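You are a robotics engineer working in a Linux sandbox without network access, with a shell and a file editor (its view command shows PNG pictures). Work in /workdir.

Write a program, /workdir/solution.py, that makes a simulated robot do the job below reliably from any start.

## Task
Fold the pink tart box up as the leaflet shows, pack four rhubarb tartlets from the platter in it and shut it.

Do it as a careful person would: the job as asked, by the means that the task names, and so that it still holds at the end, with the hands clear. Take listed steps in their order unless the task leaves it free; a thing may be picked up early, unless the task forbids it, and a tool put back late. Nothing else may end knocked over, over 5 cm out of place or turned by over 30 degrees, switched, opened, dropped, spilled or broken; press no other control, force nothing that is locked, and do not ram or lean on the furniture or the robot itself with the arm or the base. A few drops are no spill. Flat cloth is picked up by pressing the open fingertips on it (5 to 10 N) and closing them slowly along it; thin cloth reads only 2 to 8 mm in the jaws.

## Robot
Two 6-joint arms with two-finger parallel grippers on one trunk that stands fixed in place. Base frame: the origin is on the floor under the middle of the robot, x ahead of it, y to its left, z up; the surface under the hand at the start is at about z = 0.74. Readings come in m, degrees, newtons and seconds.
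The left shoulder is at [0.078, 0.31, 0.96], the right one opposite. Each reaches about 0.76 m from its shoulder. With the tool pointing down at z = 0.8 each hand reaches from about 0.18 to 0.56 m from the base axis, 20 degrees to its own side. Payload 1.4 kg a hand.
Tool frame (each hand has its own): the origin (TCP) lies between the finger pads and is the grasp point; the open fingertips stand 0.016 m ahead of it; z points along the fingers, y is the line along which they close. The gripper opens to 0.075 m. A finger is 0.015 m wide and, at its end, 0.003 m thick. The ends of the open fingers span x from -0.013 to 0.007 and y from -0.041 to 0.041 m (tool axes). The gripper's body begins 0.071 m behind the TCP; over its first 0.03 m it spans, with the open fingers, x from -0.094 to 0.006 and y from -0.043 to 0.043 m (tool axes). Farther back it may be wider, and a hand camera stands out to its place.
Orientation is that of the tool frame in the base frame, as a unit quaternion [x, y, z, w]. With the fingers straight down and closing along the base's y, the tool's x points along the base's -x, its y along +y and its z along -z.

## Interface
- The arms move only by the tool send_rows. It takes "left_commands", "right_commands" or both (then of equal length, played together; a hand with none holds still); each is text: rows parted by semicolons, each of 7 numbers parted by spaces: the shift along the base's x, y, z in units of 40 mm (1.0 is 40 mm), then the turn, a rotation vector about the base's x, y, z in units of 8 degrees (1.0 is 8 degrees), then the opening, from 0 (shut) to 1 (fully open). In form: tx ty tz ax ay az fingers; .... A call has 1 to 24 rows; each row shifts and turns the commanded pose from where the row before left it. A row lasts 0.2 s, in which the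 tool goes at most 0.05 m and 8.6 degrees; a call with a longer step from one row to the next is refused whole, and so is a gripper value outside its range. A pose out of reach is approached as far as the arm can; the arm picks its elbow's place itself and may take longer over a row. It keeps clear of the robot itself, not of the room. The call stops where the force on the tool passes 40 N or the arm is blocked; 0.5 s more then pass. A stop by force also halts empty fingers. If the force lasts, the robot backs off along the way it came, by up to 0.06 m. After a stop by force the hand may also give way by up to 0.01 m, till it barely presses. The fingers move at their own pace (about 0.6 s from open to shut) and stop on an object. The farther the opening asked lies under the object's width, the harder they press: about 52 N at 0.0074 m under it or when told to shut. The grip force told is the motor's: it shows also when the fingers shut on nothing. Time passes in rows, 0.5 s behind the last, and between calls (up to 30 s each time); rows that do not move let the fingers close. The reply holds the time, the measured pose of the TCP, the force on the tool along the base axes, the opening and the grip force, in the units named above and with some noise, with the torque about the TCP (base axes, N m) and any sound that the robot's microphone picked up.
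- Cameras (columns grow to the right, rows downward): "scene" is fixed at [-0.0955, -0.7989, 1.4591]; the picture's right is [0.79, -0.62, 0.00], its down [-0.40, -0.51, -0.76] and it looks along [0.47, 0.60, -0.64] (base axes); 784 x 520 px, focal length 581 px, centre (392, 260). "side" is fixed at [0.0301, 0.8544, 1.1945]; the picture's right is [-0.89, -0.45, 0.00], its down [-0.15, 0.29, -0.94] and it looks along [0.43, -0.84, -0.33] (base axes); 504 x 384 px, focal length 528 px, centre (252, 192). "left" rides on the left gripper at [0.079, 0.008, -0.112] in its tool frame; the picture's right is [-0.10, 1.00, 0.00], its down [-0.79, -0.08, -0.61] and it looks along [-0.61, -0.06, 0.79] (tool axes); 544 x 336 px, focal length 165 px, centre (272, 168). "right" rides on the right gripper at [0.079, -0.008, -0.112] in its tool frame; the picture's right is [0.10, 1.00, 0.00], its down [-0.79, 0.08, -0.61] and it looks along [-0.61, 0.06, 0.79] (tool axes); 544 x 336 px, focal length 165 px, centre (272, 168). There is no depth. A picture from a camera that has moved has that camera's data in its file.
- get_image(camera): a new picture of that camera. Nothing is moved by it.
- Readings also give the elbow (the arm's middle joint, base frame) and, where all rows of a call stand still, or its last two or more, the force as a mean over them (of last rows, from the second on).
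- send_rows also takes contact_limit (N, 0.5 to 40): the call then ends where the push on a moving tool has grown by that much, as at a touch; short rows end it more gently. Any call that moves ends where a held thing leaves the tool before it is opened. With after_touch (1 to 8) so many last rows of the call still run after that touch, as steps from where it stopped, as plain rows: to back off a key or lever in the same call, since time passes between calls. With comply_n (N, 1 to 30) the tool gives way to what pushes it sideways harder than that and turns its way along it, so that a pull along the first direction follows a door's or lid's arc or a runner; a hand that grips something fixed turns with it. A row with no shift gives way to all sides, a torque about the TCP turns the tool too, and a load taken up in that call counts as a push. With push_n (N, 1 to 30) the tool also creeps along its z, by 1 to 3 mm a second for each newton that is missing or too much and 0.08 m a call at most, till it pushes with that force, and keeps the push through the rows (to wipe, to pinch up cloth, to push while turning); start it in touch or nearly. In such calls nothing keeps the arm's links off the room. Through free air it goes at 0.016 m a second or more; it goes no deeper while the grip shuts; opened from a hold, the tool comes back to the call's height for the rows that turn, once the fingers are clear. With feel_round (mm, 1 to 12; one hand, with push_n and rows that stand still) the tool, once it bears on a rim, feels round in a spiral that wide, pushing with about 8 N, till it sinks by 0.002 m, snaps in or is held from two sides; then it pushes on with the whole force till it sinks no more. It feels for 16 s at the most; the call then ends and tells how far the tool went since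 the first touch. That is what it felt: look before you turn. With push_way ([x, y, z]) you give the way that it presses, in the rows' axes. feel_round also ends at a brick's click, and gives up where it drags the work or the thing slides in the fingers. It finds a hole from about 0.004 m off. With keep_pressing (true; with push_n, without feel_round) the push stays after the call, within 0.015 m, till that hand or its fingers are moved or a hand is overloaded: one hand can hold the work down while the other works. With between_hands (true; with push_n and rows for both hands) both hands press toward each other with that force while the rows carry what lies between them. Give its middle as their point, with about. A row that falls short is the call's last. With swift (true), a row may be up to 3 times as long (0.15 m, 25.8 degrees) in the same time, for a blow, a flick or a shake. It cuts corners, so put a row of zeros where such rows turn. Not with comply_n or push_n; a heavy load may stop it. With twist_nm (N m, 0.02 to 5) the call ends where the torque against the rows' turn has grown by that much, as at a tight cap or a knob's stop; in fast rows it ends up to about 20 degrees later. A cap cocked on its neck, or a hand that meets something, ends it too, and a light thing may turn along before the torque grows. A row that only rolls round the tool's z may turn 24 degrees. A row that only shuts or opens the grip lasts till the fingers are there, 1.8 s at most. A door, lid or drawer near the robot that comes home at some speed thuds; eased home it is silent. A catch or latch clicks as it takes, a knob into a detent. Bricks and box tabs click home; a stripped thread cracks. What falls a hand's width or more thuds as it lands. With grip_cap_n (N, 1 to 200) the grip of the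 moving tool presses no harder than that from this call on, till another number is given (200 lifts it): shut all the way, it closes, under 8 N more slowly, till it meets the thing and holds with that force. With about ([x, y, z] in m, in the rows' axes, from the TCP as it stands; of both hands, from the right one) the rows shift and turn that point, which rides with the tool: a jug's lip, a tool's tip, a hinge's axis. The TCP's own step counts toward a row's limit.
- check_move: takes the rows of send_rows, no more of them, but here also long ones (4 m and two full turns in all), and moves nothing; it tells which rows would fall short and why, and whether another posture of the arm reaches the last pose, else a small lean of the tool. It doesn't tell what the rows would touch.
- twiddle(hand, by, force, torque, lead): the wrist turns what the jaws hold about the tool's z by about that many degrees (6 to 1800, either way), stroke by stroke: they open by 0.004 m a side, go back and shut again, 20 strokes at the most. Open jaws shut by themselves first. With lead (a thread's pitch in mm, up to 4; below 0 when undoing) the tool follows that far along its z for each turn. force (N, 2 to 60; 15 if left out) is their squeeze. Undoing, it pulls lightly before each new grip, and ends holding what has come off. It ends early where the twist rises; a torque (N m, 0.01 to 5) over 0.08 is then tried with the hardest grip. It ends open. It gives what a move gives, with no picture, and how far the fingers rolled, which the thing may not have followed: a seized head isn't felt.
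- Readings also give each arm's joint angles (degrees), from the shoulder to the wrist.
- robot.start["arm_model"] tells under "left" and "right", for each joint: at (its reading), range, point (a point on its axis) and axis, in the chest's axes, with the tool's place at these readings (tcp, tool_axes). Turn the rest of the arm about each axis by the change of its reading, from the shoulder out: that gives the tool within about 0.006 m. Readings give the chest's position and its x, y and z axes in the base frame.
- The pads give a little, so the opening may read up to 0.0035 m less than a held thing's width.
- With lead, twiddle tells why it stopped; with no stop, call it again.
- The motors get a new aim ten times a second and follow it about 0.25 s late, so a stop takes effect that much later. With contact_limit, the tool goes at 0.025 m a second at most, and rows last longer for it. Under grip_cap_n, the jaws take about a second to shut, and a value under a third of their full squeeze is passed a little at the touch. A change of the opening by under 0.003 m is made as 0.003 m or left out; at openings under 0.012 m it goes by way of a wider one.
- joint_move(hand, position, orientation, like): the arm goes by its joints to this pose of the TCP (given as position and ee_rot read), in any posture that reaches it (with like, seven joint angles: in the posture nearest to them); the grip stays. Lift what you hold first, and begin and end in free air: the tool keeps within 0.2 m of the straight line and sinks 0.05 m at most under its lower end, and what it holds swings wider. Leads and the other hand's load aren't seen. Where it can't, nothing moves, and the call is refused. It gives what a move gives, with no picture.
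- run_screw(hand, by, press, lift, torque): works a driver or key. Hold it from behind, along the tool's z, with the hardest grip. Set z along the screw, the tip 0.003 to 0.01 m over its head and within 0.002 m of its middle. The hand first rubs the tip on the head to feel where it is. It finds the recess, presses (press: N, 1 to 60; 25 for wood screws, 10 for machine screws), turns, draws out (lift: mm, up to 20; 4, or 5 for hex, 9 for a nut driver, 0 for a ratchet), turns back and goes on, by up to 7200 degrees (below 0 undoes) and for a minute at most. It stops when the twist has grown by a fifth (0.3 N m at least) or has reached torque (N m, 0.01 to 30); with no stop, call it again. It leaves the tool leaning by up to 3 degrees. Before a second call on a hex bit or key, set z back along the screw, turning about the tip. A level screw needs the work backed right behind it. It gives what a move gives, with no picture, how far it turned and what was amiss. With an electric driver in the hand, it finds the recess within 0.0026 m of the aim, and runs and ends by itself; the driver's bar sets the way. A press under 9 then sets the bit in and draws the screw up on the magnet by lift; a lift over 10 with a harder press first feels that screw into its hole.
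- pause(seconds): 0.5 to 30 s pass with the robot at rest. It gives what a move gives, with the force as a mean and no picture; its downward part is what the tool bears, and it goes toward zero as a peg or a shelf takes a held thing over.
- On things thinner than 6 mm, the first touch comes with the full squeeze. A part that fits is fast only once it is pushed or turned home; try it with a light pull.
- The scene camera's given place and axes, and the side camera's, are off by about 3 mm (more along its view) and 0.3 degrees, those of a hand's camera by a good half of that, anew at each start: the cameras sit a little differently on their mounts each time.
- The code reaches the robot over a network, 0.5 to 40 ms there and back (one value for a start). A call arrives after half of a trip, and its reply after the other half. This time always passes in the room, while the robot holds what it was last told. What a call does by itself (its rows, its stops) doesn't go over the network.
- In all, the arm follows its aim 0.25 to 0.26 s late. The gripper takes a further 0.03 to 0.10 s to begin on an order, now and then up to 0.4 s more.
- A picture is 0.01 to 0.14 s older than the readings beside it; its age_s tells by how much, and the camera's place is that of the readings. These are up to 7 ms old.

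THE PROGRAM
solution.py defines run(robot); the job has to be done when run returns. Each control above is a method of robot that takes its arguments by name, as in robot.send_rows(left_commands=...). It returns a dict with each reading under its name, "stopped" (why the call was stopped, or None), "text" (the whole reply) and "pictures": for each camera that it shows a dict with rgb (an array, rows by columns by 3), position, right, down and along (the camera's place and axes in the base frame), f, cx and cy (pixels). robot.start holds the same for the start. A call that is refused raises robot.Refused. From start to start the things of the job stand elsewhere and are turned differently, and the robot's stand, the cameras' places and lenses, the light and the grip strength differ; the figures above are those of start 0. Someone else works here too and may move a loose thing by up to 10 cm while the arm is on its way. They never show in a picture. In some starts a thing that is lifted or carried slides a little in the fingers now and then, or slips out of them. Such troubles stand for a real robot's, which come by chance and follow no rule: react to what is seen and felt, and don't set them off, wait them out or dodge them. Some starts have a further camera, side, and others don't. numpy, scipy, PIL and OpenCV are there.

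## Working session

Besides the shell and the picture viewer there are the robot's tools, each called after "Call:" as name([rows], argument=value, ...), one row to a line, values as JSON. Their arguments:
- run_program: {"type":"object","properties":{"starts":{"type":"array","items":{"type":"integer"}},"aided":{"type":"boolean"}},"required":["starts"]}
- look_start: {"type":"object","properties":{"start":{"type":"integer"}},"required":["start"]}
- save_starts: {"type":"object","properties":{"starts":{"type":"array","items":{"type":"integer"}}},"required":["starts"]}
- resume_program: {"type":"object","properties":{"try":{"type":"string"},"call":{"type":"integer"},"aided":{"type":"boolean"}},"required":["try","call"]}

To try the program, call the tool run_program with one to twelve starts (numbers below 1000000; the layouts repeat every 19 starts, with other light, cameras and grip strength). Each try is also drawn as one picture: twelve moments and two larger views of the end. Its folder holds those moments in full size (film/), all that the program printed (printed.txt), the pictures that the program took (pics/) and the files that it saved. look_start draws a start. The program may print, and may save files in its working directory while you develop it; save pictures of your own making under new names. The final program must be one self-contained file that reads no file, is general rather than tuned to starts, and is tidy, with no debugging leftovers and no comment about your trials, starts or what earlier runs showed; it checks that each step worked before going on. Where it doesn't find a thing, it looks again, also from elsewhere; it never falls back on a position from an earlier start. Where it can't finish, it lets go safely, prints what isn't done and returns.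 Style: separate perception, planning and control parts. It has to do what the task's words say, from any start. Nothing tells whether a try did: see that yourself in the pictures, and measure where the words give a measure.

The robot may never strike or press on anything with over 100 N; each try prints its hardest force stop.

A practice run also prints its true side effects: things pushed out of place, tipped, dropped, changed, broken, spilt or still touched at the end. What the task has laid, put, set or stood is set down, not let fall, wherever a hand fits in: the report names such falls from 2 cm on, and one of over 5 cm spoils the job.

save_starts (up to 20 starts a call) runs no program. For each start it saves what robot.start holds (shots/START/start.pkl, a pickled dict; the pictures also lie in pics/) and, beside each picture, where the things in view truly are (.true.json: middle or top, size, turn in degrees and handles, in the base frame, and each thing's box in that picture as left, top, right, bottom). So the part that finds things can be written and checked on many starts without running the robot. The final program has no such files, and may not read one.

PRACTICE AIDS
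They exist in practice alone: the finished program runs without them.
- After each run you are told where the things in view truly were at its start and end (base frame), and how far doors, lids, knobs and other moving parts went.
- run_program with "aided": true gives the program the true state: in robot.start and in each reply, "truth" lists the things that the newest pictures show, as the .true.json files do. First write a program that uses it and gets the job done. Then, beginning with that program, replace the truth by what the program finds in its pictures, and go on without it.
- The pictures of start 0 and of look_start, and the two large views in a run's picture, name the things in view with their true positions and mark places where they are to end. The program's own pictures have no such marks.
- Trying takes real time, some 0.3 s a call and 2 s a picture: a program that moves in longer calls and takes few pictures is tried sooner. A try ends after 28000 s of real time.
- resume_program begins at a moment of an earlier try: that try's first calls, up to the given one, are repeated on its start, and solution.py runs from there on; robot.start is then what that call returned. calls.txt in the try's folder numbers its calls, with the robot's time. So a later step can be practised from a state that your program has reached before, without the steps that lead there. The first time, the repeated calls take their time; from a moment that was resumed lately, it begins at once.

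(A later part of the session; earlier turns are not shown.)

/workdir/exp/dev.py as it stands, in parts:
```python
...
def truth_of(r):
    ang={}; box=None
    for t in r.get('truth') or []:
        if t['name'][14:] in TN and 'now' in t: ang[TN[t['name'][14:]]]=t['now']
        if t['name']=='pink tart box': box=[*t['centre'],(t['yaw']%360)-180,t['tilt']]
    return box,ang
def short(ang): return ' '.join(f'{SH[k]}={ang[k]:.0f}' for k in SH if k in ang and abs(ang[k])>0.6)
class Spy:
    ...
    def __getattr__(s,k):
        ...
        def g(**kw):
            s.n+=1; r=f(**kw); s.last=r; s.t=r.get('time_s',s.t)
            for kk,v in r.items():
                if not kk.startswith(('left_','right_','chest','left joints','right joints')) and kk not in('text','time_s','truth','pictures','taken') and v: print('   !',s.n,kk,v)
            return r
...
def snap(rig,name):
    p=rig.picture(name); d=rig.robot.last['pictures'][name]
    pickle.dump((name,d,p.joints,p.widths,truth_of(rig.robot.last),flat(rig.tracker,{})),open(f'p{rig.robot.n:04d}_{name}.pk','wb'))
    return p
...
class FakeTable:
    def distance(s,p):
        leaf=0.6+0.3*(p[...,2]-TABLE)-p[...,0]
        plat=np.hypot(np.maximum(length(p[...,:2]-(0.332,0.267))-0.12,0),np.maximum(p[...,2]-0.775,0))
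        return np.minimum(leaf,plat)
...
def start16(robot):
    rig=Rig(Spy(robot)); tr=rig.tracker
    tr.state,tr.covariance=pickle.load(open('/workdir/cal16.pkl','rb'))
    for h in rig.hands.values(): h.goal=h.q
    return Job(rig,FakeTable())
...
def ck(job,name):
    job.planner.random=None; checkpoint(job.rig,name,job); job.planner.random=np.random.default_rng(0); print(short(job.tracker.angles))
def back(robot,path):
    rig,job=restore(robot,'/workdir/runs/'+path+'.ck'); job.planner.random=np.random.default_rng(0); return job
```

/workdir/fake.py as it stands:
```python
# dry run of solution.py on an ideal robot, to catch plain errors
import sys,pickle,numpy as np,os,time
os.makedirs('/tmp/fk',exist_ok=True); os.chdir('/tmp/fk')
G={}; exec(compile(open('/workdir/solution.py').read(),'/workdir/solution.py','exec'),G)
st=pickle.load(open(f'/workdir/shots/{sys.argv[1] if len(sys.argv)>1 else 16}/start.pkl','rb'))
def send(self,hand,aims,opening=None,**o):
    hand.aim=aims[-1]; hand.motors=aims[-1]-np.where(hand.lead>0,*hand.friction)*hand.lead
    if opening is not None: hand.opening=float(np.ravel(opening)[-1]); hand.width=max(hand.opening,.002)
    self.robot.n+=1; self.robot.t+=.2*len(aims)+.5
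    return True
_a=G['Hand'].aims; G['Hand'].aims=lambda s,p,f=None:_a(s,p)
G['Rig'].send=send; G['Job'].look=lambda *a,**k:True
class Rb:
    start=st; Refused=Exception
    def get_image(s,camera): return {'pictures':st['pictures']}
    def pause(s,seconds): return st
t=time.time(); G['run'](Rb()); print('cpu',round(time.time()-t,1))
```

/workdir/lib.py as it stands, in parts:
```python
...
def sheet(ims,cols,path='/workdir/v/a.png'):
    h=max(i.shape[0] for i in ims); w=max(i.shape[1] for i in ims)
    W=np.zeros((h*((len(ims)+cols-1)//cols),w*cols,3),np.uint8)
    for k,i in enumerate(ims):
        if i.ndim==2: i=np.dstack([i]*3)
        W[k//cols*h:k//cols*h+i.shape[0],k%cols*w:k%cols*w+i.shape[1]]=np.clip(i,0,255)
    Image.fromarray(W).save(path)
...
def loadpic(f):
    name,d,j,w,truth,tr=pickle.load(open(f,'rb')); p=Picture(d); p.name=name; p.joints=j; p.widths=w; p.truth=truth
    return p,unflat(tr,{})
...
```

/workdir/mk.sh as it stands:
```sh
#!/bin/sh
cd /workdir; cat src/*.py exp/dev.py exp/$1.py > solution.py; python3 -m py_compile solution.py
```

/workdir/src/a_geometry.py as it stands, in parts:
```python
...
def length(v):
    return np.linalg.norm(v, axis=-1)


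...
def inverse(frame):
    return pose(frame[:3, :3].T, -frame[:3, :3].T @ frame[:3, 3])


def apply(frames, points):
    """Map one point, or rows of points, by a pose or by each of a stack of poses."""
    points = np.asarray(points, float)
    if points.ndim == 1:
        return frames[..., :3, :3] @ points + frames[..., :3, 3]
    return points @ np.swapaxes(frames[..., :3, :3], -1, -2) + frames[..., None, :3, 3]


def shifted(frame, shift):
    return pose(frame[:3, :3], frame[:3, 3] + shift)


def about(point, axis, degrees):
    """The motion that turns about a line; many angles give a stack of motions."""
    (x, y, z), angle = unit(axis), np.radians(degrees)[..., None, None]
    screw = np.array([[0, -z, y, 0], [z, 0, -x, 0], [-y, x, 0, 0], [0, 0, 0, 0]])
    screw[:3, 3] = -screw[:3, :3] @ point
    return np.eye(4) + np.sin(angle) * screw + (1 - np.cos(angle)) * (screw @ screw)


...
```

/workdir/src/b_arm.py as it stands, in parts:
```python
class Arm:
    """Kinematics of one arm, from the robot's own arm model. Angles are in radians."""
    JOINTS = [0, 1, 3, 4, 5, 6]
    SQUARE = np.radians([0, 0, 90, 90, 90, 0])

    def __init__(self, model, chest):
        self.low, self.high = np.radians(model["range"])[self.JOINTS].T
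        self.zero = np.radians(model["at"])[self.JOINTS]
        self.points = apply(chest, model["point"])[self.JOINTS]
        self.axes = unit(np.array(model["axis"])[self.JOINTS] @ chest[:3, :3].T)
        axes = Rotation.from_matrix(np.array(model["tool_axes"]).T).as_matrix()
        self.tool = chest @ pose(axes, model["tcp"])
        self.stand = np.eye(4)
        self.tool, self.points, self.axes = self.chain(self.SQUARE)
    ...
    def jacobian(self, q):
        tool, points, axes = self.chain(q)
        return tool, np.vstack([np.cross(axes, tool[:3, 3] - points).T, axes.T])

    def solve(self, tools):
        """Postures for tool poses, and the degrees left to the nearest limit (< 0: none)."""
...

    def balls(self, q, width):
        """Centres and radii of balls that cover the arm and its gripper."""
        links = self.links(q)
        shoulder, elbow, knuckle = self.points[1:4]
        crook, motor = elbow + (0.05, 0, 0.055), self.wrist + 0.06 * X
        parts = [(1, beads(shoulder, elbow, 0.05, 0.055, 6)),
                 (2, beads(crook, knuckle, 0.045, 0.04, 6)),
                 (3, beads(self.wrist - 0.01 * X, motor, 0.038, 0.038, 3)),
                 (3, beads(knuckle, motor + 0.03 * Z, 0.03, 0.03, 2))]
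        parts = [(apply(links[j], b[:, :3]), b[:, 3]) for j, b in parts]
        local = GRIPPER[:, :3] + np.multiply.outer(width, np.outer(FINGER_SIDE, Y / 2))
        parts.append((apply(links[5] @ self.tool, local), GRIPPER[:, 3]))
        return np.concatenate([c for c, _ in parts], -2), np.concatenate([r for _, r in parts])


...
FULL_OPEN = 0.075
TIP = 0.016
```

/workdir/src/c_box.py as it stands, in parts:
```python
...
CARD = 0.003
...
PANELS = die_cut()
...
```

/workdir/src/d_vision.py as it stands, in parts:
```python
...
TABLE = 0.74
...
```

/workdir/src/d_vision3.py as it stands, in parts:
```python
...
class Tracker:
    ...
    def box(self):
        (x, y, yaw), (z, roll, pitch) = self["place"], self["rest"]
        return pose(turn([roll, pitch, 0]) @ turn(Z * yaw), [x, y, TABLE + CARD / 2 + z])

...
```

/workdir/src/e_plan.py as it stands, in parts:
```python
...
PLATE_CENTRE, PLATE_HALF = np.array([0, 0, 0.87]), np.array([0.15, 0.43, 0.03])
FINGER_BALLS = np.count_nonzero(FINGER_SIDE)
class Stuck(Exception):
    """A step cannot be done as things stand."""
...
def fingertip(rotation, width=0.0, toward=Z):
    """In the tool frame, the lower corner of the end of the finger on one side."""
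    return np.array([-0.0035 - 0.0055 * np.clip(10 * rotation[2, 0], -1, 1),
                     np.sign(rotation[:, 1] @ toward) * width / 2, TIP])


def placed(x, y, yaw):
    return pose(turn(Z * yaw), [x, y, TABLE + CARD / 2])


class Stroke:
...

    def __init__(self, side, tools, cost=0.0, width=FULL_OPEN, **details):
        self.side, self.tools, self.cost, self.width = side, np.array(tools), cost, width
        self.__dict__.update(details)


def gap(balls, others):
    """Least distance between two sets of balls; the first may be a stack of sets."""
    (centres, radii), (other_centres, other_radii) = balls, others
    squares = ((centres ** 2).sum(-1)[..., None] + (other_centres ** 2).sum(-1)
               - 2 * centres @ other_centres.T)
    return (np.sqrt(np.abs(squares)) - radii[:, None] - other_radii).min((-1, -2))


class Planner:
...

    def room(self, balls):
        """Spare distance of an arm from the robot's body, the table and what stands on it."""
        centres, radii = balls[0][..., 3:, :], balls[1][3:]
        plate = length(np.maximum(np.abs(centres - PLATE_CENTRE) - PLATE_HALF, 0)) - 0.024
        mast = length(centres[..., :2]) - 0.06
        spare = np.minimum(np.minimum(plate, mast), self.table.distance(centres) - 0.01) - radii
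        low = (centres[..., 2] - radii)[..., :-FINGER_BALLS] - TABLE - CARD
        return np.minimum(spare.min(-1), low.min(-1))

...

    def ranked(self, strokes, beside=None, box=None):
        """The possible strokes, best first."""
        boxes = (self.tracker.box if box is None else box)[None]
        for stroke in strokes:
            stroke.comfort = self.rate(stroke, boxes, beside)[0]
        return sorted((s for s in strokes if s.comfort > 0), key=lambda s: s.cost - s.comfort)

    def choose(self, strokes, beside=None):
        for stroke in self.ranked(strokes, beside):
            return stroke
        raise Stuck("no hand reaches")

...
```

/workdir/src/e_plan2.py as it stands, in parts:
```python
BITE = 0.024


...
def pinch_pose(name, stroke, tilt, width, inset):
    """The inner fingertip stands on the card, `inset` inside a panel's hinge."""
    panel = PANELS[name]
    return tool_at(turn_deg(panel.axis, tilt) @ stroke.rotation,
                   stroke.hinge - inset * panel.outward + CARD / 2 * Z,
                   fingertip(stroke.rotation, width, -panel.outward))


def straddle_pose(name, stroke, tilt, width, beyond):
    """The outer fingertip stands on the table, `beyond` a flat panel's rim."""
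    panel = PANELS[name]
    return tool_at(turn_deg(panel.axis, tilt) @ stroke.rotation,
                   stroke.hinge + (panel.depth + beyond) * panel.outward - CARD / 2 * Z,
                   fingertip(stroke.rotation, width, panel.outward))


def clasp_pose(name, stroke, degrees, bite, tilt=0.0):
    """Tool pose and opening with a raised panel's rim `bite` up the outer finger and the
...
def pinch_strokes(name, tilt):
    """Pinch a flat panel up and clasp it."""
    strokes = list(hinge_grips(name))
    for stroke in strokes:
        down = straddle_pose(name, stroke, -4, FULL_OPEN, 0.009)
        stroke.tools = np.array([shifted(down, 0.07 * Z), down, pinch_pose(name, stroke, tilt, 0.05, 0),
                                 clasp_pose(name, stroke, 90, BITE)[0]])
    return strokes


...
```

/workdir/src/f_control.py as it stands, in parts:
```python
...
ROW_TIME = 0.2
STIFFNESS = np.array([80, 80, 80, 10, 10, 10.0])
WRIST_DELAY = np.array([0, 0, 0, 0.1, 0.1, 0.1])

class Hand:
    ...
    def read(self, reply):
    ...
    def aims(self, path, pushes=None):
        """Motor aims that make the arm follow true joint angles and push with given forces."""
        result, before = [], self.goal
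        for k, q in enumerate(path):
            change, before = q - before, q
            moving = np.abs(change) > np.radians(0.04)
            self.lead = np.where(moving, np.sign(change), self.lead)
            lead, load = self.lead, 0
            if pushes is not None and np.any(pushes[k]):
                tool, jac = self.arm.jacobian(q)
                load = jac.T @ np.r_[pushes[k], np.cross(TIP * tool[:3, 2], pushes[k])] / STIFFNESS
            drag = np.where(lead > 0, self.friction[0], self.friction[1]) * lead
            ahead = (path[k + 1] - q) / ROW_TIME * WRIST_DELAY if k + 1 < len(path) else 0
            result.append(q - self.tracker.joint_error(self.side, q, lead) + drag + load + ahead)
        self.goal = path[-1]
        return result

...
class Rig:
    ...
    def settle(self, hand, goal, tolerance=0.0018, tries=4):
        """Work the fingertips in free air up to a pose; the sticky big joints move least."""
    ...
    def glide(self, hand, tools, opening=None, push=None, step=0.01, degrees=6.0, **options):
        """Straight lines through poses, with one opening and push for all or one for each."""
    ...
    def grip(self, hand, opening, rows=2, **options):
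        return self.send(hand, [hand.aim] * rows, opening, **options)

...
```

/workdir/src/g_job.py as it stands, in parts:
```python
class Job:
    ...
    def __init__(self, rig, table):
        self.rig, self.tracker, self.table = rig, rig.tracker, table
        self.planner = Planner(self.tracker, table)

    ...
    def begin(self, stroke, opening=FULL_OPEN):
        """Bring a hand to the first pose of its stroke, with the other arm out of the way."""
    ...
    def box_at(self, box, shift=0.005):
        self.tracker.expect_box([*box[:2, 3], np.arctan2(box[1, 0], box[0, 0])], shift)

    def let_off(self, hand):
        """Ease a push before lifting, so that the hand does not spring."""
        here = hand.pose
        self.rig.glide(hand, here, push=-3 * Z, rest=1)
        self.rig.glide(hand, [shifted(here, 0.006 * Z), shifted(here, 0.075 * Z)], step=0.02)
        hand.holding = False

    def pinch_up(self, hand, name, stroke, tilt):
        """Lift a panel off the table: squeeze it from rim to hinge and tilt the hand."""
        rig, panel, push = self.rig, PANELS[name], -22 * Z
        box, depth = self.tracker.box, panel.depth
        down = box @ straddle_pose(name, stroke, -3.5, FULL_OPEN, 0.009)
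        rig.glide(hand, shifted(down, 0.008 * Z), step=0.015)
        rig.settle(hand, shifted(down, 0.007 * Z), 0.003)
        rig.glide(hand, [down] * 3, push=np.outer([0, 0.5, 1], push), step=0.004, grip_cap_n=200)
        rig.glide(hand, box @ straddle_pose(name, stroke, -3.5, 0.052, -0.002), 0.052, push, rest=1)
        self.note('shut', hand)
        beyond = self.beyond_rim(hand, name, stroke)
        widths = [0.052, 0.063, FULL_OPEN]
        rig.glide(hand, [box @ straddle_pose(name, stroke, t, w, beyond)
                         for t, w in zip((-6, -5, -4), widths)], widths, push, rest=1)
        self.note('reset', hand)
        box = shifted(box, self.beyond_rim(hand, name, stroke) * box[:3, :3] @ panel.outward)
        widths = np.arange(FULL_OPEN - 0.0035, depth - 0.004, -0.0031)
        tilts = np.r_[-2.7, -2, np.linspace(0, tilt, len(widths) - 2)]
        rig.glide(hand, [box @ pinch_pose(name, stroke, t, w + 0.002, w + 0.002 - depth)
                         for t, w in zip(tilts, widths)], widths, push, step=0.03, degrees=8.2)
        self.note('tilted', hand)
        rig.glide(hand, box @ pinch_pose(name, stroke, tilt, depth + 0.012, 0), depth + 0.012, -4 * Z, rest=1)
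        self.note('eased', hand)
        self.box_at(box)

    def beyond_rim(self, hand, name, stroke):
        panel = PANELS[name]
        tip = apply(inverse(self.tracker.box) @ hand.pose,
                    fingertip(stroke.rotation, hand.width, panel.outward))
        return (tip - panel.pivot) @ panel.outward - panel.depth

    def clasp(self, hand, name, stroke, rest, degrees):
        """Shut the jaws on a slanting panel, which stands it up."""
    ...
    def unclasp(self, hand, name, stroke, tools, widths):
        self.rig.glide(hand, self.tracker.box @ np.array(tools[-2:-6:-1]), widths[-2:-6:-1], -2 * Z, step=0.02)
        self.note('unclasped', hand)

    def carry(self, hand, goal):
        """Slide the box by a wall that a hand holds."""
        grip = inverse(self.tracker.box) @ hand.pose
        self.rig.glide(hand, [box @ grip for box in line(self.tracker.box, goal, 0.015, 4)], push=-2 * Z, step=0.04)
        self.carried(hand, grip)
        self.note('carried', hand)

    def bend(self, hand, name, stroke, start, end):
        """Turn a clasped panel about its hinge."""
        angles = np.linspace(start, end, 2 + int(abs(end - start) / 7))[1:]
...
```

Call:
run_program(starts=[16], aided=true)

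```text
start 16: the program ran to its end; ended at 68 s after 42 calls; force stops 1, the hardest at 54 N; side effects: none; picture: runs/022_start16/film.png
truly, at the start (base frame, m): pink tart box middle [0.365, -0.046, 0.741], turned -169.0 degrees; rhubarb tartlet middle [0.386, 0.232, 0.76], turned -79.0 degrees; pink tart box inside top [0.365, -0.047, 0.743], turned -169.0 degrees; rhubarb tartlet middle [0.37, 0.319, 0.76], turned -42.0 degrees; rhubarb tartlet middle [0.294, 0.215, 0.76], turned -5.0 degrees; rhubarb tartlet middle [0.278, 0.302, 0.76], turned 32.0 degrees; pink tart box right front ear middle [0.233, 0.049, 0.741], turned to -0.0 degrees (shut 90.0, open 0.0); pink tart box front wall middle [0.343, 0.069, 0.741], turned to -0.0 degrees (shut 90.0, open 0.0); pink tart box wall top middle [0.338, 0.097, 0.741], turned to -0.0 degrees (shut 90.0, open 0.0); pink tart box inner wall middle [0.333, 0.124, 0.741], turned to 0.0 degrees (shut 90.0, open 0.0); pink tart box right side middle [0.255, -0.066, 0.741], turned to 0.0 degrees (shut 90.0, open 0.0); platter middle [0.332, 0.267, 0.744], turned 101.0 degrees; pink tart box left front ear middle [0.453, 0.09, 0.741], turned to -0.0 degrees (shut 90.0, open 0.0); pink tart box left side middle [0.474, -0.025, 0.741], turned to 0.0 degrees (shut 90.0, open 0.0); pink tart box right back ear middle [0.276, -0.18, 0.741], turned to 0.0 degrees (shut 90.0, open 0.0); pink tart box back wall middle [0.386, -0.161, 0.741], turned to -0.0 degrees (shut 90.0, open 0.0)
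truly, at the end (base frame, m): pink tart box middle [0.358, -0.038, 0.742], turned -169.0 degrees; rhubarb tartlet middle [0.386, 0.232, 0.76], turned -79.0 degrees; pink tart box inside top [0.359, -0.039, 0.743], turned -169.0 degrees; rhubarb tartlet middle [0.37, 0.319, 0.76], turned -42.0 degrees; rhubarb tartlet middle [0.294, 0.215, 0.76], turned -5.0 degrees; rhubarb tartlet middle [0.278, 0.302, 0.76], turned 32.0 degrees; pink tart box left side middle [0.468, -0.017, 0.742], turned to 0.0 degrees (shut 90.0, open 0.0); pink tart box left back ear middle [0.489, -0.132, 0.742], turned to 0.1 degrees (shut 90.0, open 0.0); pink tart box back wall middle [0.38, -0.153, 0.741], turned to -0.0 degrees (shut 90.0, open 0.0); pink tart box left front ear middle [0.446, 0.098, 0.742], turned to 0.1 degrees (shut 90.0, open 0.0); pink tart box front wall middle [0.337, 0.077, 0.742], turned to 0.0 degrees (shut 90.0, open 0.0); pink tart box right side middle [0.249, -0.058, 0.743], turned to 2.8 degrees (shut 90.0, open 0.0); pink tart box wall top middle [0.331, 0.105, 0.742], turned to -0.0 degrees (shut 90.0, open 0.0); pink tart box right back ear middle [0.27, -0.173, 0.743], turned to 0.4 degrees (shut 90.0, open 0.0); pink tart box left lid wing middle [0.501, -0.247, 0.742], turned to 0.0 degrees (shut 90.0, open 0.0); pink tart box lid middle [0.4, -0.262, 0.741], turned to 0.0 degrees (shut 90.0, open 0.0)
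truly, parts that move: pink tart box right front ear turns from 90 (shut) to 0 (open) degrees: -0 at the start, -0 to 0.1 on the way, 0.1 at the end; pink tart box front wall turns from 90 (shut) to 0 (open) degrees: -0 at the start, -0 to 0.1 on the way, 0 at the end; pink tart box wall top turns from 90 (shut) to 0 (open) degrees: -0 at the start, -0 to -0 on the way, -0 at the end; pink tart box inner wall turns from 90 (shut) to 0 (open) degrees: 0 at the start, 0 to 0 on the way, -0 at the end; pink tart box right side turns from 90 (shut) to 0 (open) degrees: 0 at the start, 0 to 3.2 on the way, 2.8 at the end; pink tart box left front ear turns from 90 (shut) to 0 (open) degrees: -0 at the start, -0 to 0.2 on the way, 0.1 at the end; pink tart box left side turns from 90 (shut) to 0 (open) degrees: 0 at the start, 0 to 0.1 on the way, 0 at the end; pink tart box right back ear turns from 90 (shut) to 0 (open) degrees: 0 at the start, 0 to 0.4 on the way, 0.4 at the end
 1, the hardest at 54 N
15 carried [-87. -20.   9.] t -4.2 w 0.0 [-1.  1.  0.] g 45.0 (0.36, -0.039, 10.0, 0) N=3
   ! 16 stops so far 1, the hardest at 54 N
16 bent [-59. -33.  -0.] t -47.2 w 0.0 [-1.  0.  2.] g 44.7 (0.36, -0.039, 10.0, 0) N=3
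   ! 17 stops so far 1, the hardest at 54 N
17 bent [-106.  -29.   19.] t 9.1 w 0.0 [ 2.  0. -0.] g 45.2 (0.36, -0.039, 10.0, 0) N=3
   ! 18 stops so far 1, the hardest at 54 N
   ! 19 stops so far 1, the hardest at 54 N
20 look 0.73 [ 33. 220.   9.]; N=3
CHECKPOINT near call 20 t 33.5
N=3

== far
   ! 21 stops so far 1, the hardest at 54 N
22 look 0.49 [1. 2. 1.];    ! 23 stops so far 1, the hardest at 54 N
   ! 24 stops so far 1, the hardest at 54 N
   ! 25 stops so far 1, the hardest at 54 N
   ! 26 stops so far 1, the hardest at 54 N
   ! 27 stops so far 1, the hardest at 54 N
   ! 28 stops so far 1, the hardest at 54 N
   ! 29 stops so far 1, the hardest at 54 N
29 shut [111. -33.  -2.] t -3.4 w 54.5 [-3. -2. 26.] g 12.3 (0.365, -0.037, 10.0, 0) N=3
   ! 30 stops so far 1, the hardest at 54 N
30 reset [101. -34.  -3.] t -3.8 w 74.2 [-1. -0. 22.] g 0.0 (0.364, -0.038, 10.0, 0) N=3
   ! 31 stops so far 1, the hardest at 54 N
31 tilted [ 87. -39.   5.] t 31.3 w 44.9 [-1. -2. 26.] g 0.1 (0.36, -0.039, 10.0, 0) N=3
   ! 32 stops so far 1, the hardest at 54 N
32 eased [102. -34.  19.] t 33.7 w 62.9 [-1. -2.  2.] g 0.0 (0.36, -0.039, 10.0, 0) N=3
   ! 33 stops so far 1, the hardest at 54 N
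33 astride [118. -31.   3.] t 1.9 w 74.5 [-2. -1.  5.] g 0.0 (0.357, -0.039, 10.0, 0) N=3
   ! 34 stops so far 1, the hardest at 54 N
34 clasped [ 87. -31.  19.] t -3.2 w 1.2 [ 3.  2. -1.] g 0.1 (0.357, -0.039, 10.0, 0) N=3
   ! 35 stops so far 1, the hardest at 54 N
35 unclasped [109. -28.   3.] t -1.2 w 34.5 [ 2. -1.  1.] g 0.0 (0.357, -0.039, 10.0, 0) N=3
   ! 36 stops so far 1, the hardest at 54 N
36 astride [104. -28.   2.] t -1.2 w 74.2 [ 2. -2.  8.] g 0.1 (0.364, -0.037, 10.0, 0) N=3
   ! 37 stops so far 1, the hardest at 54 N
37 clasped [ 71. -33.   8.] t -3.4 w 0.0 [ 4.  2. -1.] g 43.7 (0.36, -0.038, 10.0, 0) N=3
   ! 38 stops so far 1, the hardest at 54 N
38 bent [ 53. -40.   2.] t 52.3 w 0.0 [-1. -1.  6.] g 43.1 (0.361, -0.037, 10.0, 0) N=3
   ! 39 stops so far 1, the hardest at 54 N
39 bent [ 83. -37.  13.] t -8.3 w 0.0 [-4. -2.  1.] g 43.1 (0.358, -0.038, 11.0, 0) N=3
   ! 40 stops so far 1, the hardest at 54 N
   ! 41 stops so far 1, the hardest at 54 N
42 look 0.4 [26. 10. -1.]; N=3
CHECKPOINT far call 42 t 68.0
N=3
```

```bash
cd /workdir; sed -i "s/'taken') and v: print('   !',s.n,kk,v)/'taken','stops so far') and not kk.startswith('stopped in') and v: print('   !',s.n,kk[:40],str(v)[:110])/" exp/dev.py; grep -v "stops so far" runs/022_start16/printed.txt | head -16 | cut -c1-200
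```

```text
== near
2 look 0.54 [ 1. -1. -0.];    ! 5 right hand out of reach, approached as far as the arm can row 4 (row 4: the arm would meet the robot's body; short by 0.005 m and 1.0 degrees)
   ! 6 right hand out of reach, approached as far as the arm can row 1 (row 1: the arm would meet the robot's body; short by 0.029 m and 6.0 degrees)
6 shut [-119.  -31.   -3.] t 2.0 w 52.5 [-1. -2. 26.] g 5.6 (0.36, -0.046, 11.0, 0) 
   ! 7 stopped stopped in row 3 (right hand): the force on the tool passed its limit at 54 N (the readings are from after the stop); the commanded pose is now the measured one
   ! 7 right hand out of reach, approached as far as the arm can row 2 (row 2: the arm would meet the robot's body; short by 0.033 m and 6.0 degrees)
   ! 7 stopped in row 3 (right hand) the force on the tool passed its limit at 54 N (the readings are from after the stop); the commanded pose is now the measured one
7 reset [-114.  -28.    1.] t 3.0 w 51.9 [-1. -2.  9.] g 0.8 (0.36, -0.046, 11.0, 0) 
8 tilted [-105.  -29.   13.] t -28.4 w 48.4 [-1. -1. 28.] g 0.0 (0.365, -0.046, 11.0, 0) N=3
9 eased [-113.  -27.   18.] t -29.2 w 62.1 [3. 0. 6.] g 0.0 (0.365, -0.046, 11.0, 0) N=3
10 astride [-122.  -31.    3.] t -2.0 w 74.5 [-2. -7. 20.] g 0.0 (0.368, -0.045, 10.0, 0) N=2
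11 clasped [-114.  -35.   30.] t -2.0 w 2.0 [ 0.  1. -1.] g 0.1 (0.363, -0.045, 11.0, 0) N=3
12 unclasped [-132.  -31.    4.] t -2.7 w 34.8 [-4. -4. 10.] g 0.0 (0.365, -0.042, 11.0, 0) 
13 astride [-117.  -22.    3.] t -1.2 w 74.5 [-2. -3. 10.] g 0.2 (0.374, -0.035, 11.0, 1) 
14 clasped [-100.  -26.   17.] t -2.8 w 0.0 [-2. -1.  0.] g 45.3 (0.36, -0.039, 10.0, 0) N=3
```

```bash
cd /workdir; cat >> exp/dev.py <<'E'
def fine(job,tag,h,name,stroke):
    rig=job.rig; P=PANELS[name]; b,a=truth_of(rig.robot.last)
    B=placed(b[0]-.003,b[1],np.radians(b[3]-.5)) if 0 else job.tracker.box
    T=inverse(B)@h.pose; u=lambda s:(lambda p:(round((p-P.pivot)@P.outward*1e3),round(p[2]*1e3,1)))(apply(T,fingertip(stroke.rotation,h.width,s*P.outward)))
    if tag=='0': job.b0=np.array(b[:3])
    print(tag,'in',*u(-1),'out',*u(1),'t',round(np.degrees(np.arcsin(T[:3,2]@P.outward)),1),'w',round(h.width*1e3,1),'F',round(h.force@B[:3,:3]@P.outward),round(h.force[2]),'g',rig.reply[h.side+'_grasp_force'],'box',b and round((b[:3]-job.b0)@B[:3,:3]@P.outward*1e3),'ang',a.get(name))
E
cat > exp/e14.py <<'E'
def go(job,name):
    rig=job.rig; print('\n==',name); P=PANELS[name]; depth=P.depth
    stroke=job.planner.choose([s for s in pinch_strokes(name,36) if s.side=='right'])
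    hand=job.begin(stroke); job.look(hand.side); box=job.tracker.box; push=-22*Z
    N=lambda t: fine(job,t,hand,name,stroke)
    down=box@straddle_pose(name,stroke,-3.5,FULL_OPEN,0.009)
    rig.glide(hand,shifted(down,0.008*Z),step=0.015); rig.settle(hand,shifted(down,0.007*Z),0.003); N('0')
    rig.glide(hand,[down]*3,push=np.outer([0,0.5,1],push),step=0.004,grip_cap_n=200); N('pressed'); snap(rig,'right')
    for w in np.arange(.069,depth,-.006):
        rig.grip(hand,w,1); N('c')
    snap(rig,'right'); ck(job,name+'shut')
    for t in (3,10,17,24):
        w=hand.width
        rig.glide(hand,about(apply(hand.target,fingertip(stroke.rotation,w,-P.outward)),box[:3,:3]@P.axis,7)@hand.target,hand.opening-.0031,push,degrees=8); N('t')
    rig.grip(hand,FULL_OPEN); job.let_off(hand); job.look(hand.side)
def run(robot):
    job=start16(robot)
    go(job,'far'); go(job,'far wing')
E
./mk.sh e14
```

```text
(no output)
```

Call:
run_program(starts=[16], aided=true)

```text
start 16: the program ran to its end; ended at 44 s after 43 calls; force stops 0; side effects: none; picture: runs/023_start16/film.png
truly, at the start (base frame, m): pink tart box middle [0.365, -0.046, 0.741], turned -169.0 degrees; rhubarb tartlet middle [0.386, 0.232, 0.76], turned -79.0 degrees; pink tart box inside top [0.365, -0.047, 0.743], turned -169.0 degrees; rhubarb tartlet middle [0.37, 0.319, 0.76], turned -42.0 degrees; rhubarb tartlet middle [0.294, 0.215, 0.76], turned -5.0 degrees; rhubarb tartlet middle [0.278, 0.302, 0.76], turned 32.0 degrees; pink tart box right front ear middle [0.233, 0.049, 0.741], turned to -0.0 degrees (shut 90.0, open 0.0); pink tart box front wall middle [0.343, 0.069, 0.741], turned to -0.0 degrees (shut 90.0, open 0.0); pink tart box wall top middle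 [0.338, 0.097, 0.741], turned to -0.0 degrees (shut 90.0, open 0.0); pink tart box inner wall middle [0.333, 0.124, 0.741], turned to 0.0 degrees (shut 90.0, open 0.0); pink tart box right side middle [0.255, -0.066, 0.741], turned to 0.0 degrees (shut 90.0, open 0.0); platter middle [0.332, 0.267, 0.744], turned 101.0 degrees; pink tart box left front ear middle [0.453, 0.09, 0.741], turned to -0.0 degrees (shut 90.0, open 0.0); pink tart box left side middle [0.474, -0.025, 0.741], turned to 0.0 degrees (shut 90.0, open 0.0); pink tart box right back ear middle [0.276, -0.18, 0.741], turned to 0.0 degrees (shut 90.0, open 0.0); pink tart box back wall middle [0.386, -0.161, 0.741], turned to -0.0 degrees (shut 90.0, open 0.0)
truly, at the end (base frame, m): pink tart box middle [0.364, -0.047, 0.742], turned -171.0 degrees; rhubarb tartlet middle [0.386, 0.232, 0.76], turned -79.0 degrees; pink tart box inside top [0.364, -0.049, 0.743], turned -171.0 degrees; rhubarb tartlet middle [0.37, 0.319, 0.76], turned -42.0 degrees; rhubarb tartlet middle [0.294, 0.215, 0.76], turned -5.0 degrees; rhubarb tartlet middle [0.278, 0.302, 0.76], turned 32.0 degrees; pink tart box left lid wing middle [0.501, -0.259, 0.742], turned to 0.1 degrees (shut 90.0, open 0.0); pink tart box lid middle [0.4, -0.272, 0.741], turned to 0.0 degrees (shut 90.0, open 0.0); pink tart box left back ear middle [0.492, -0.144, 0.742], turned to 0.2 degrees (shut 90.0, open 0.0); pink tart box lid flap middle [0.417, -0.378, 0.742], turned to 0.3 degrees (shut 90.0, open 0.0); pink tart box back wall middle [0.382, -0.162, 0.742], turned to -0.0 degrees (shut 90.0, open 0.0); pink tart box right lid wing middle [0.3, -0.292, 0.742], turned to 0.0 degrees (shut 90.0, open 0.0); platter middle [0.332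, 0.267, 0.744], turned 101.0 degrees; box leaflet middle [0.713, -0.125, 0.873], turned -84.0 degrees; pink tart box left side middle [0.474, -0.029, 0.742], turned to 0.0 degrees (shut 90.0, open 0.0); pink tart box right back ear middle [0.272, -0.18, 0.742], turned to 0.0 degrees (shut 90.0, open 0.0)
truly, parts that move: pink tart box right front ear turns from 90 (shut) to 0 (open) degrees: -0 at the start, -0 to -0 on the way, -0 at the end; pink tart box front wall turns from 90 (shut) to 0 (open) degrees: -0 at the start, -0 to 0.1 on the way, 0.1 at the end; pink tart box wall top turns from 90 (shut) to 0 (open) degrees: -0 at the start, -0 to -0 on the way, -0 at the end; pink tart box inner wall turns from 90 (shut) to 0 (open) degrees: 0 at the start, 0 to 0 on the way, -0 at the end; pink tart box right side turns from 90 (shut) to 0 (open) degrees: 0 at the start, 0 to 0 on the way, 0 at the end; pink tart box left front ear turns from 90 (shut) to 0 (open) degrees: -0 at the start, -0 to 0.1 on the way, 0.1 at the end; pink tart box left side turns from 90 (shut) to 0 (open) degrees: 0 at the start, 0 to 13.6 on the way, 0 at the end; pink tart box right back ear turns from 90 (shut) to 0 (open) degrees: 0 at the start, 0 to 0 on the way, 0 at the end

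== far
2 look 0.49 [ 1. -0. -0.]; 0 in -19 7.8 out 56 1.6 t -4.5 w 75.1 F -4 0 g 0.3 box 0 ang 0.0
pressed in -19 -1.5 out 56 -6.0 t -3.5 w 74.5 F -4 26 g 0.1 box 0 ang 0.0
c in -13 -1.9 out 55 -5.5 t -3.1 w 68.4 F -5 26 g 0.0 box 1 ang 0.0
c in -11 -2.7 out 52 -6.1 t -3.2 w 63.8 F -1 23 g 2.5 box 3 ang 0.0
c in -9 -3.0 out 49 -6.2 t -3.3 w 58.0 F 0 23 g 7.3 box 4 ang 0.0
c in -5 -3.0 out 48 -5.8 t -3.1 w 52.8 F 1 25 g 11.0 box 3 ang 0.4
CHECKPOINT farshut call 14 t 14.4

t in -5 -3.5 out 44 -1.1 t 2.9 w 49.0 F 4 19 g 6.5 box 1 ang 6.9
t in -5 -3.3 out 42 4.5 t 9.4 w 47.6 F 5 19 g 14.7 box 1 ang 13.6
t in -2 -3.8 out 37 7.9 t 16.5 w 40.9 F 4 19 g 0.1 box -1 ang -0.0
t in -2 -4.1 out 32 10.1 t 22.4 w 37.1 F 4 19 g 0.2 box 0 ang -0.0
22 look 0.57 [-2. -2. -1.]; 
== far wing
24 look 0.58 [ 1. -0.  1.]; 0 in -24 10.5 out 51 6.9 t -2.7 w 75.1 F 0 1 g 0.1 box 0 ang 0.2
pressed in -24 0.1 out 51 -3.8 t -3.0 w 74.5 F -7 25 g 0.1 box 0 ang 0.2
c in -19 -1.1 out 50 -4.5 t -2.8 w 69.6 F -5 24 g 0.6 box 0 ang 0.2
c in -16 -1.2 out 47 -4.3 t -2.8 w 63.5 F -2 24 g 5.7 box 2 ang 0.2
c in -14 -1.3 out 44 -4.3 t -2.9 w 58.6 F -1 24 g 6.8 box 3 ang 0.1
c in -10 -1.3 out 43 -3.9 t -2.8 w 53.1 F -1 25 g 14.0 box 3 ang 0.9
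c in -6 -1.3 out 40 -3.5 t -2.7 w 46.7 F -1 24 g 9.3 box 2 ang 1.5
CHECKPOINT far wingshut call 35 t 35.1

t in -9 -2.3 out 35 0.6 t 3.8 w 43.8 F 4 20 g 13.7 box 2 ang 9.5
t in -8 -2.4 out 29 4.4 t 10.3 w 38.3 F 4 18 g 0.1 box 1 ang 0.1
t in -9 -2.6 out 24 7.6 t 17.1 w 34.8 F 4 18 g 0.0 box 1 ang 0.1
t in -10 -3.1 out 19 9.2 t 23.5 w 31.0 F 3 18 g 0.1 box 1 ang 0.1
43 look 0.61 [-0.  2. -1.];
```

```bash
cd /workdir; cat > exp/e14.py <<'E'
def run(robot):
    job=back(robot,'023_start16/farshut'); name='far'
    rig=job.rig; P=PANELS[name]; hand=rig.hands['right']; box=job.tracker.box; push=-22*Z
    stroke=job.planner.choose([s for s in pinch_strokes(name,36) if s.side=='right'])
    print(stroke.rotation.round(2))
    N=lambda t: fine(job,t,hand,name,stroke)
    for t in range(9):
        w=hand.width
        rig.glide(hand,about(apply(hand.target,fingertip(stroke.rotation,w,-P.outward)),box[:3,:3]@P.axis,3.5)@hand.target,None,push,degrees=8); N('t')
        if t==2: snap(rig,'right')
E
./mk.sh e14; python3 - <<'E'
from lib import *
ims=[]
for f in sorted(glob.glob('runs/023_start16/p00*_right.pk'))[1:3]:
    p,tr=loadpic(f); im=p.rgb[60:230,170:370]; im=(255*(im/255)**0.7).astype('u1'); ims.append(cv2.resize(im,None,fx=3.5,fy=3.5,interpolation=cv2.INTER_CUBIC))
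sheet(ims,2)
E
```

```text
(no output)
```

Call:
resume_program(try="runs/023_start16", call=14, aided=true)

```text
start 16: the program ran to its end; ended at 21 s after 10 calls; force stops 0; side effects: pie box is still touched; pie box left side is still touched; picture: runs/024_start16/film.png
truly, at the start (base frame, m): pink tart box middle [0.365, -0.046, 0.741], turned -169.0 degrees; rhubarb tartlet middle [0.386, 0.232, 0.76], turned -79.0 degrees; pink tart box inside top [0.365, -0.047, 0.743], turned -169.0 degrees; rhubarb tartlet middle [0.37, 0.319, 0.76], turned -42.0 degrees; rhubarb tartlet middle [0.294, 0.215, 0.76], turned -5.0 degrees; rhubarb tartlet middle [0.278, 0.302, 0.76], turned 32.0 degrees; pink tart box right front ear middle [0.233, 0.049, 0.741], turned to -0.0 degrees (shut 90.0, open 0.0); pink tart box front wall middle [0.343, 0.069, 0.741], turned to -0.0 degrees (shut 90.0, open 0.0); pink tart box wall top middle [0.338, 0.097, 0.741], turned to -0.0 degrees (shut 90.0, open 0.0); pink tart box inner wall middle [0.333, 0.124, 0.741], turned to 0.0 degrees (shut 90.0, open 0.0); pink tart box right side middle [0.255, -0.066, 0.741], turned to 0.0 degrees (shut 90.0, open 0.0); platter middle [0.332, 0.267, 0.744], turned 101.0 degrees; pink tart box left front ear middle [0.453, 0.09, 0.741], turned to -0.0 degrees (shut 90.0, open 0.0); pink tart box left side middle [0.474, -0.025, 0.741], turned to 0.0 degrees (shut 90.0, open 0.0); pink tart box right back ear middle [0.276, -0.18, 0.741], turned to 0.0 degrees (shut 90.0, open 0.0); pink tart box back wall middle [0.386, -0.161, 0.741], turned to -0.0 degrees (shut 90.0, open 0.0)
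truly, at the end (base frame, m): pink tart box middle [0.368, -0.045, 0.741], turned -170.0 degrees; rhubarb tartlet middle [0.386, 0.232, 0.76], turned -79.0 degrees; pink tart box inside top [0.368, -0.046, 0.743], turned -170.0 degrees; rhubarb tartlet middle [0.37, 0.319, 0.76], turned -42.0 degrees; rhubarb tartlet middle [0.294, 0.215, 0.76], turned -5.0 degrees; rhubarb tartlet middle [0.278, 0.302, 0.76], turned 32.0 degrees; pink tart box left side middle [0.474, -0.026, 0.755], turned to 32.3 degrees (shut 90.0, open 0.0); pink tart box left front ear middle [0.453, 0.09, 0.755], turned to 0.0 degrees (shut 90.0, open 0.0); pink tart box left back ear middle [0.494, -0.14, 0.755], turned to 0.1 degrees (shut 90.0, open 0.0); pink tart box front wall middle [0.347, 0.07, 0.742], turned to 0.0 degrees (shut 90.0, open 0.0); pink tart box back wall middle [0.388, -0.16, 0.742], turned to 0.0 degrees (shut 90.0, open 0.0); pink tart box wall top middle [0.342, 0.098, 0.742], turned to -0.0 degrees (shut 90.0, open 0.0); pink tart box inner wall middle [0.337, 0.126, 0.742], turned to -0.0 degrees (shut 90.0, open 0.0); pink tart box right side middle [0.258, -0.064, 0.742], turned to 0.0 degrees (shut 90.0, open 0.0); pink tart box left lid wing middle [0.508, -0.255, 0.742], turned to 0.0 degrees (shut 90.0, open 0.0); platter middle [0.332, 0.267, 0.744], turned 101.0 degrees
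truly, parts that move: pink tart box right front ear turns from 90 (shut) to 0 (open) degrees: -0 at the start, -0 to -0 on the way, -0 at the end; pink tart box front wall turns from 90 (shut) to 0 (open) degrees: -0 at the start, -0 to -0 on the way, 0 at the end; pink tart box wall top turns from 90 (shut) to 0 (open) degrees: -0 at the start, -0 to -0 on the way, -0 at the end; pink tart box inner wall turns from 90 (shut) to 0 (open) degrees: 0 at the start, 0 to 0 on the way, -0 at the end; pink tart box right side turns from 90 (shut) to 0 (open) degrees: 0 at the start, 0 to 0 on the way, 0 at the end; pink tart box left front ear turns from 90 (shut) to 0 (open) degrees: -0 at the start, -0 to -0 on the way, 0 at the end; pink tart box left side turns from 90 (shut) to 0 (open) degrees: 0 at the start, 0 to 32.3 on the way, 32.3 at the end; pink tart box right back ear turns from 90 (shut) to 0 (open) degrees: 0 at the start, 0 to 0 on the way, 0 at the end
[[ 0.    1.    0.  ]
 [ 0.98  0.    0.21]
 [ 0.21  0.   -0.98]]
t in -6 -3.3 out 47 -3.4 t -0.1 w 52.8 F 4 20 g 10.8 box 3 ang 3.9
t in -7 -3.2 out 46 -0.5 t 2.9 w 52.8 F 5 19 g 9.6 box 3 ang 7.5
t in -7 -3.3 out 45 2.5 t 6.2 w 52.5 F 5 19 g 9.5 box 3 ang 11.1
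t in -8 -3.4 out 44 5.2 t 9.3 w 52.5 F 5 18 g 8.6 box 3 ang 14.5
t in -8 -3.5 out 43 7.9 t 12.4 w 52.2 F 3 19 g 7.3 box 3 ang 17.8
t in -9 -3.6 out 41 10.8 t 15.8 w 51.9 F 5 19 g 5.7 box 3 ang 21.7
t in -9 -3.6 out 40 13.7 t 19.2 w 51.9 F 5 19 g 4.5 box 3 ang 25.5
t in -9 -3.8 out 38 16.2 t 22.4 w 51.6 F 5 19 g 3.8 box 3 ang 29.0
t in -9 -3.9 out 37 18.6 t 25.6 w 51.3 F 6 19 g 2.3 box 3 ang 32.2
```

View /workdir/v/a.png

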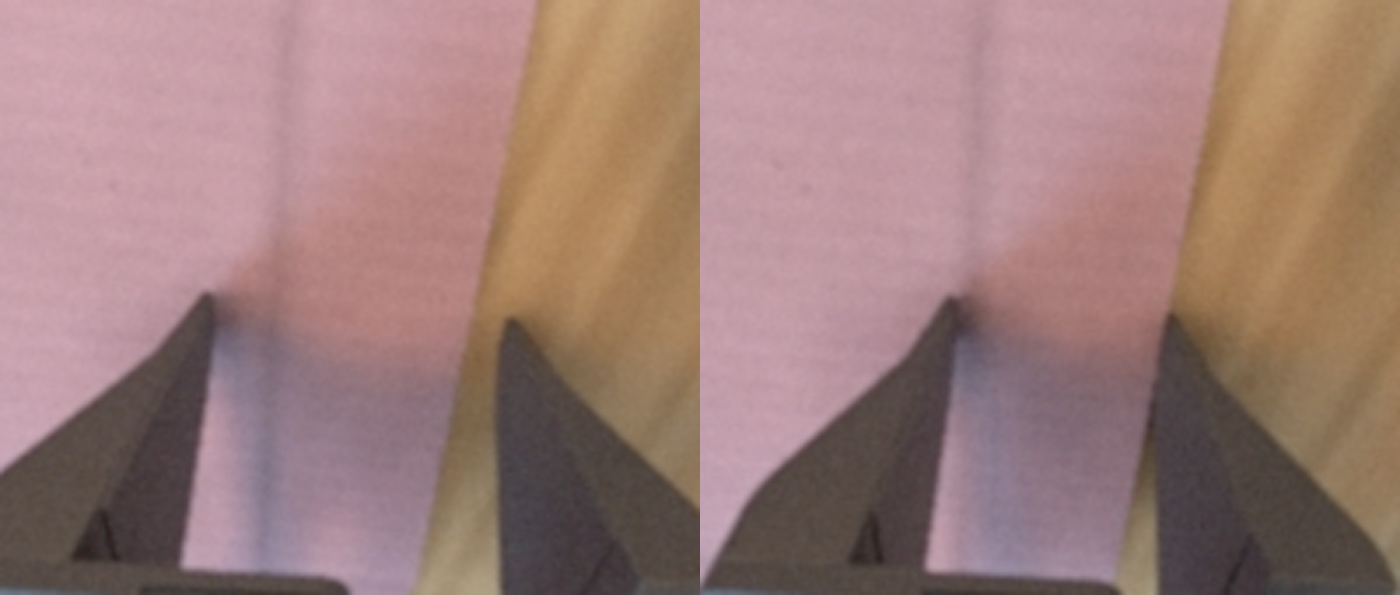

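```bash
cd /workdir
python3 - <<'E'
s=open('src/b_arm.py').read()
s=s.replace('''    def balls(self, q, width):''','''    def strain(self, q, force):
        """How far the aim has to lie beyond a posture for the fingertips to push with a force."""
        links = self.links(q)
        tip = apply(links[5] @ self.tool, TIP * Z)
        torques = [(m[..., :3, :3] @ axis * np.cross(tip - apply(m, point), force)).sum(-1)
                   for m, point, axis in zip(links, self.points, self.axes)]
        return np.stack(torques, -1) / self.STIFFNESS

    def balls(self, q, width):''')
s=s.replace('''    SQUARE = np.radians([0, 0, 90, 90, 90, 0])
''','''    SQUARE = np.radians([0, 0, 90, 90, 90, 0])
    STIFFNESS = np.array([80, 80, 80, 10, 10, 10.0])
''')
open('src/b_arm.py','w').write(s)
s=open('src/f_control.py').read()
s=s.replace("STIFFNESS = np.array([80, 80, 80, 10, 10, 10.0])\n","")
s=s.replace('''            lead, load = self.lead, 0
            if pushes is not None and np.any(pushes[k]):
                tool, jac = self.arm.jacobian(q)
                load = jac.T @ np.r_[pushes[k], np.cross(TIP * tool[:3, 2], pushes[k])] / STIFFNESS
''','''            lead, load = self.lead, 0 if pushes is None else self.arm.strain(q, pushes[k])
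''')
open('src/f_control.py','w').write(s)
s=open('src/e_plan.py').read()
s=s.replace('''    def __init__(self, side, tools, cost=0.0, width=FULL_OPEN, **details):
        self.side, self.tools, self.cost, self.width = side, np.array(tools), cost, width
''','''    def __init__(self, side, tools, cost=0.0, width=FULL_OPEN, push=0.0, **details):
        self.side, self.tools, self.cost = side, np.array(tools), cost
        self.width, self.push = width, push
''')
a=s.index('    def room(self'); b=s.index('    def ranked')
s=s[:a]+'''    @staticmethod
    def body_room(balls):
        centres, radii = balls[0][..., 3:, :], balls[1][3:]
        plate = length(np.maximum(np.abs(centres - PLATE_CENTRE) - PLATE_HALF, 0)) - 0.024
        return (np.minimum(plate, length(centres[..., :2]) - 0.06) - radii).min(-1)

    def room(self, balls):
        """Spare distance of an arm from the robot's body, the table and what stands on it."""
        centres, radii = balls
        things = (self.table.distance(centres) - 0.01 - radii).min(-1)
        low = (centres[..., 2] - radii)[..., :-FINGER_BALLS].min(-1) - TABLE - CARD
        return np.min([self.body_room(balls), things, low], 0)

    def rate(self, stroke, boxes, beside=None):
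        """How comfortable (up to 1) a stroke is with the box at each of some poses."""
        arm = self.tracker.arm(stroke.side)
        q, margin = arm.solve(boxes[:, None] @ stroke.tools)
        score = np.minimum((margin.min(1) - 2) / 8, 1)
        score[np.abs(np.diff(q, axis=1)).max((1, 2), initial=0) > 2] = -9
        fit = score > 0
        if fit.any():
            q = q[fit]
            balls = arm.balls(q, stroke.width)
            room = self.room(balls)
            if np.any(stroke.push):
                aims = q + arm.strain(q, -np.multiply.outer(stroke.push, Z))
                room = np.minimum(room, self.body_room(arm.balls(aims, stroke.width)))
            if beside is not None:
                room = np.minimum(room, gap(balls, beside) - 0.008)
            score[fit] = np.minimum(score[fit], room.min(1) / 0.015)
        return score

'''+s[b:]
open('src/e_plan.py','w').write(s)
s=open('src/e_plan2.py').read()
s=s.replace('''clasp_pose(name, stroke, 90, BITE)[0]])
''','''clasp_pose(name, stroke, 90, BITE)[0]])
        stroke.push = np.array([0, PINCH_PUSH, PINCH_PUSH, 0])
''').replace('BITE = 0.024','BITE = 0.024\nPINCH_PUSH = 22')
open('src/e_plan2.py','w').write(s)
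s=open('src/g_job.py').read()
a=s.index('    def pinch_up'); b=s.index('    def beyond_rim')
s=s[:a]+'''    def pinch_up(self, hand, name, stroke, tilt):
        """Lift a panel off the table: squeeze it from rim to hinge and tilt the hand."""
        rig, panel, box = self.rig, PANELS[name], self.tracker.box
        outward, width = box[:3, :3] @ panel.outward, panel.depth + 0.003
        push = -PINCH_PUSH * Z - 3 * outward
        down = box @ straddle_pose(name, stroke, -3.5, FULL_OPEN, 0.007)
        rig.glide(hand, shifted(down, 0.008 * Z), step=0.015)
        rig.settle(hand, shifted(down, 0.007 * Z), 0.0025)
        self.note('hover', hand)
        rig.glide(hand, [down] * 3, push=np.outer([0, 0.5, 1], push), step=0.004, grip_cap_n=200)
        widths = np.linspace(FULL_OPEN, width - 0.0025, 5)[1:]
        rig.glide(hand, [box @ straddle_pose(name, stroke, -3.5, w, beyond)
                         for w, beyond in zip(widths, (0.004, 0.002, 0.001, 0.001))], widths, push, rest=1)
        self.note('shut', hand)
        box = shifted(box, self.beyond_rim(hand, name, stroke) * outward)
        rig.glide(hand, [box @ pinch_pose(name, stroke, t, width, 0.003) for t in np.arange(0, tilt + 1, 3)],
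                  push=push)
        self.note('tilted', hand)
        rig.glide(hand, box @ pinch_pose(name, stroke, tilt, width + 0.01, 0), width + 0.01, -4 * Z, rest=1)
        self.note('eased', hand)
        self.box_at(box)

'''+s[b:]
open('src/g_job.py','w').write(s)
E
cat > exp/e13.py <<'E'
def up(job,name,over,tilt=36,goal=None,side='right'):
    rig=job.rig; print('\n==',name)
    strokes=[s for s in pinch_strokes(name,tilt) if s.side==side]
    for s in strokes:
        g=np.eye(4) if goal is None else inverse(job.tracker.box)@goal
        s.tools=np.vstack([s.tools,[g@clasp_pose(name,s,a,BITE,a-90)[0] for a in (90,min(over,145))]]); s.push=np.r_[s.push,0,0]; s.width=np.array([.075,.075,.05,0,0,0])
    stroke=job.planner.choose(strokes); print(stroke.rotation[2].round(2),stroke.hinge)
    hand=job.begin(stroke); job.look(hand.side)
    job.pinch_up(hand,name,stroke,tilt)
    job.unclasp(hand,name,stroke,*job.clasp(hand,name,stroke,13,70))
    job.clasp(hand,name,stroke,33,90)
    if hand.width<.0008: raise Stuck('empty')
    if goal is not None: job.carry(hand,goal)
    job.bend(hand,name,stroke,90,over); job.bend(hand,name,stroke,over,over-62)
    rig.grip(hand,0.03); rig.glide(hand,shifted(hand.target,0.07*Z),step=.02)
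    job.look(hand.side); print(short(job.tracker.angles))
def run(robot):
    job=start16(robot)
    up(job,'far',145,36,placed(0.39,-0.25,0)); ck(job,'far')
    up(job,'near',145); ck(job,'near')
E
./mk.sh e13; python3 fake.py | tail -32 | cut -c1-50 | grep -A1 "==\|CHECK"
```

```text
== far
[ 0.21  0.   -0.98] [0.0865 0.     0.    ]
--
CHECKPOINT far call 16 t 30.600000000000005

--
== nearTraceback (most recent call last):
  File "/workdir/fake.py", line 17, in <module>
    t=time.time(); G['run'](Rb()); print('cpu',round(time.time()-t,1))
                   ~~~~~~~~^^^^^^
  File "/workdir/solution.py", line 1251, in run
    up(job,'near',145); ck(job,'near')
    ~~^^^^^^^^^^^^^^^^
  File "/workdir/solution.py", line 1238, in up
    stroke=job.planner.choose(strokes); print(stroke.rotation[2].round(2),stroke.hinge)
  File "/workdir/solution.py", line 719, in choose
    raise Stuck("no hand reaches")
Stuck: no hand reaches
```

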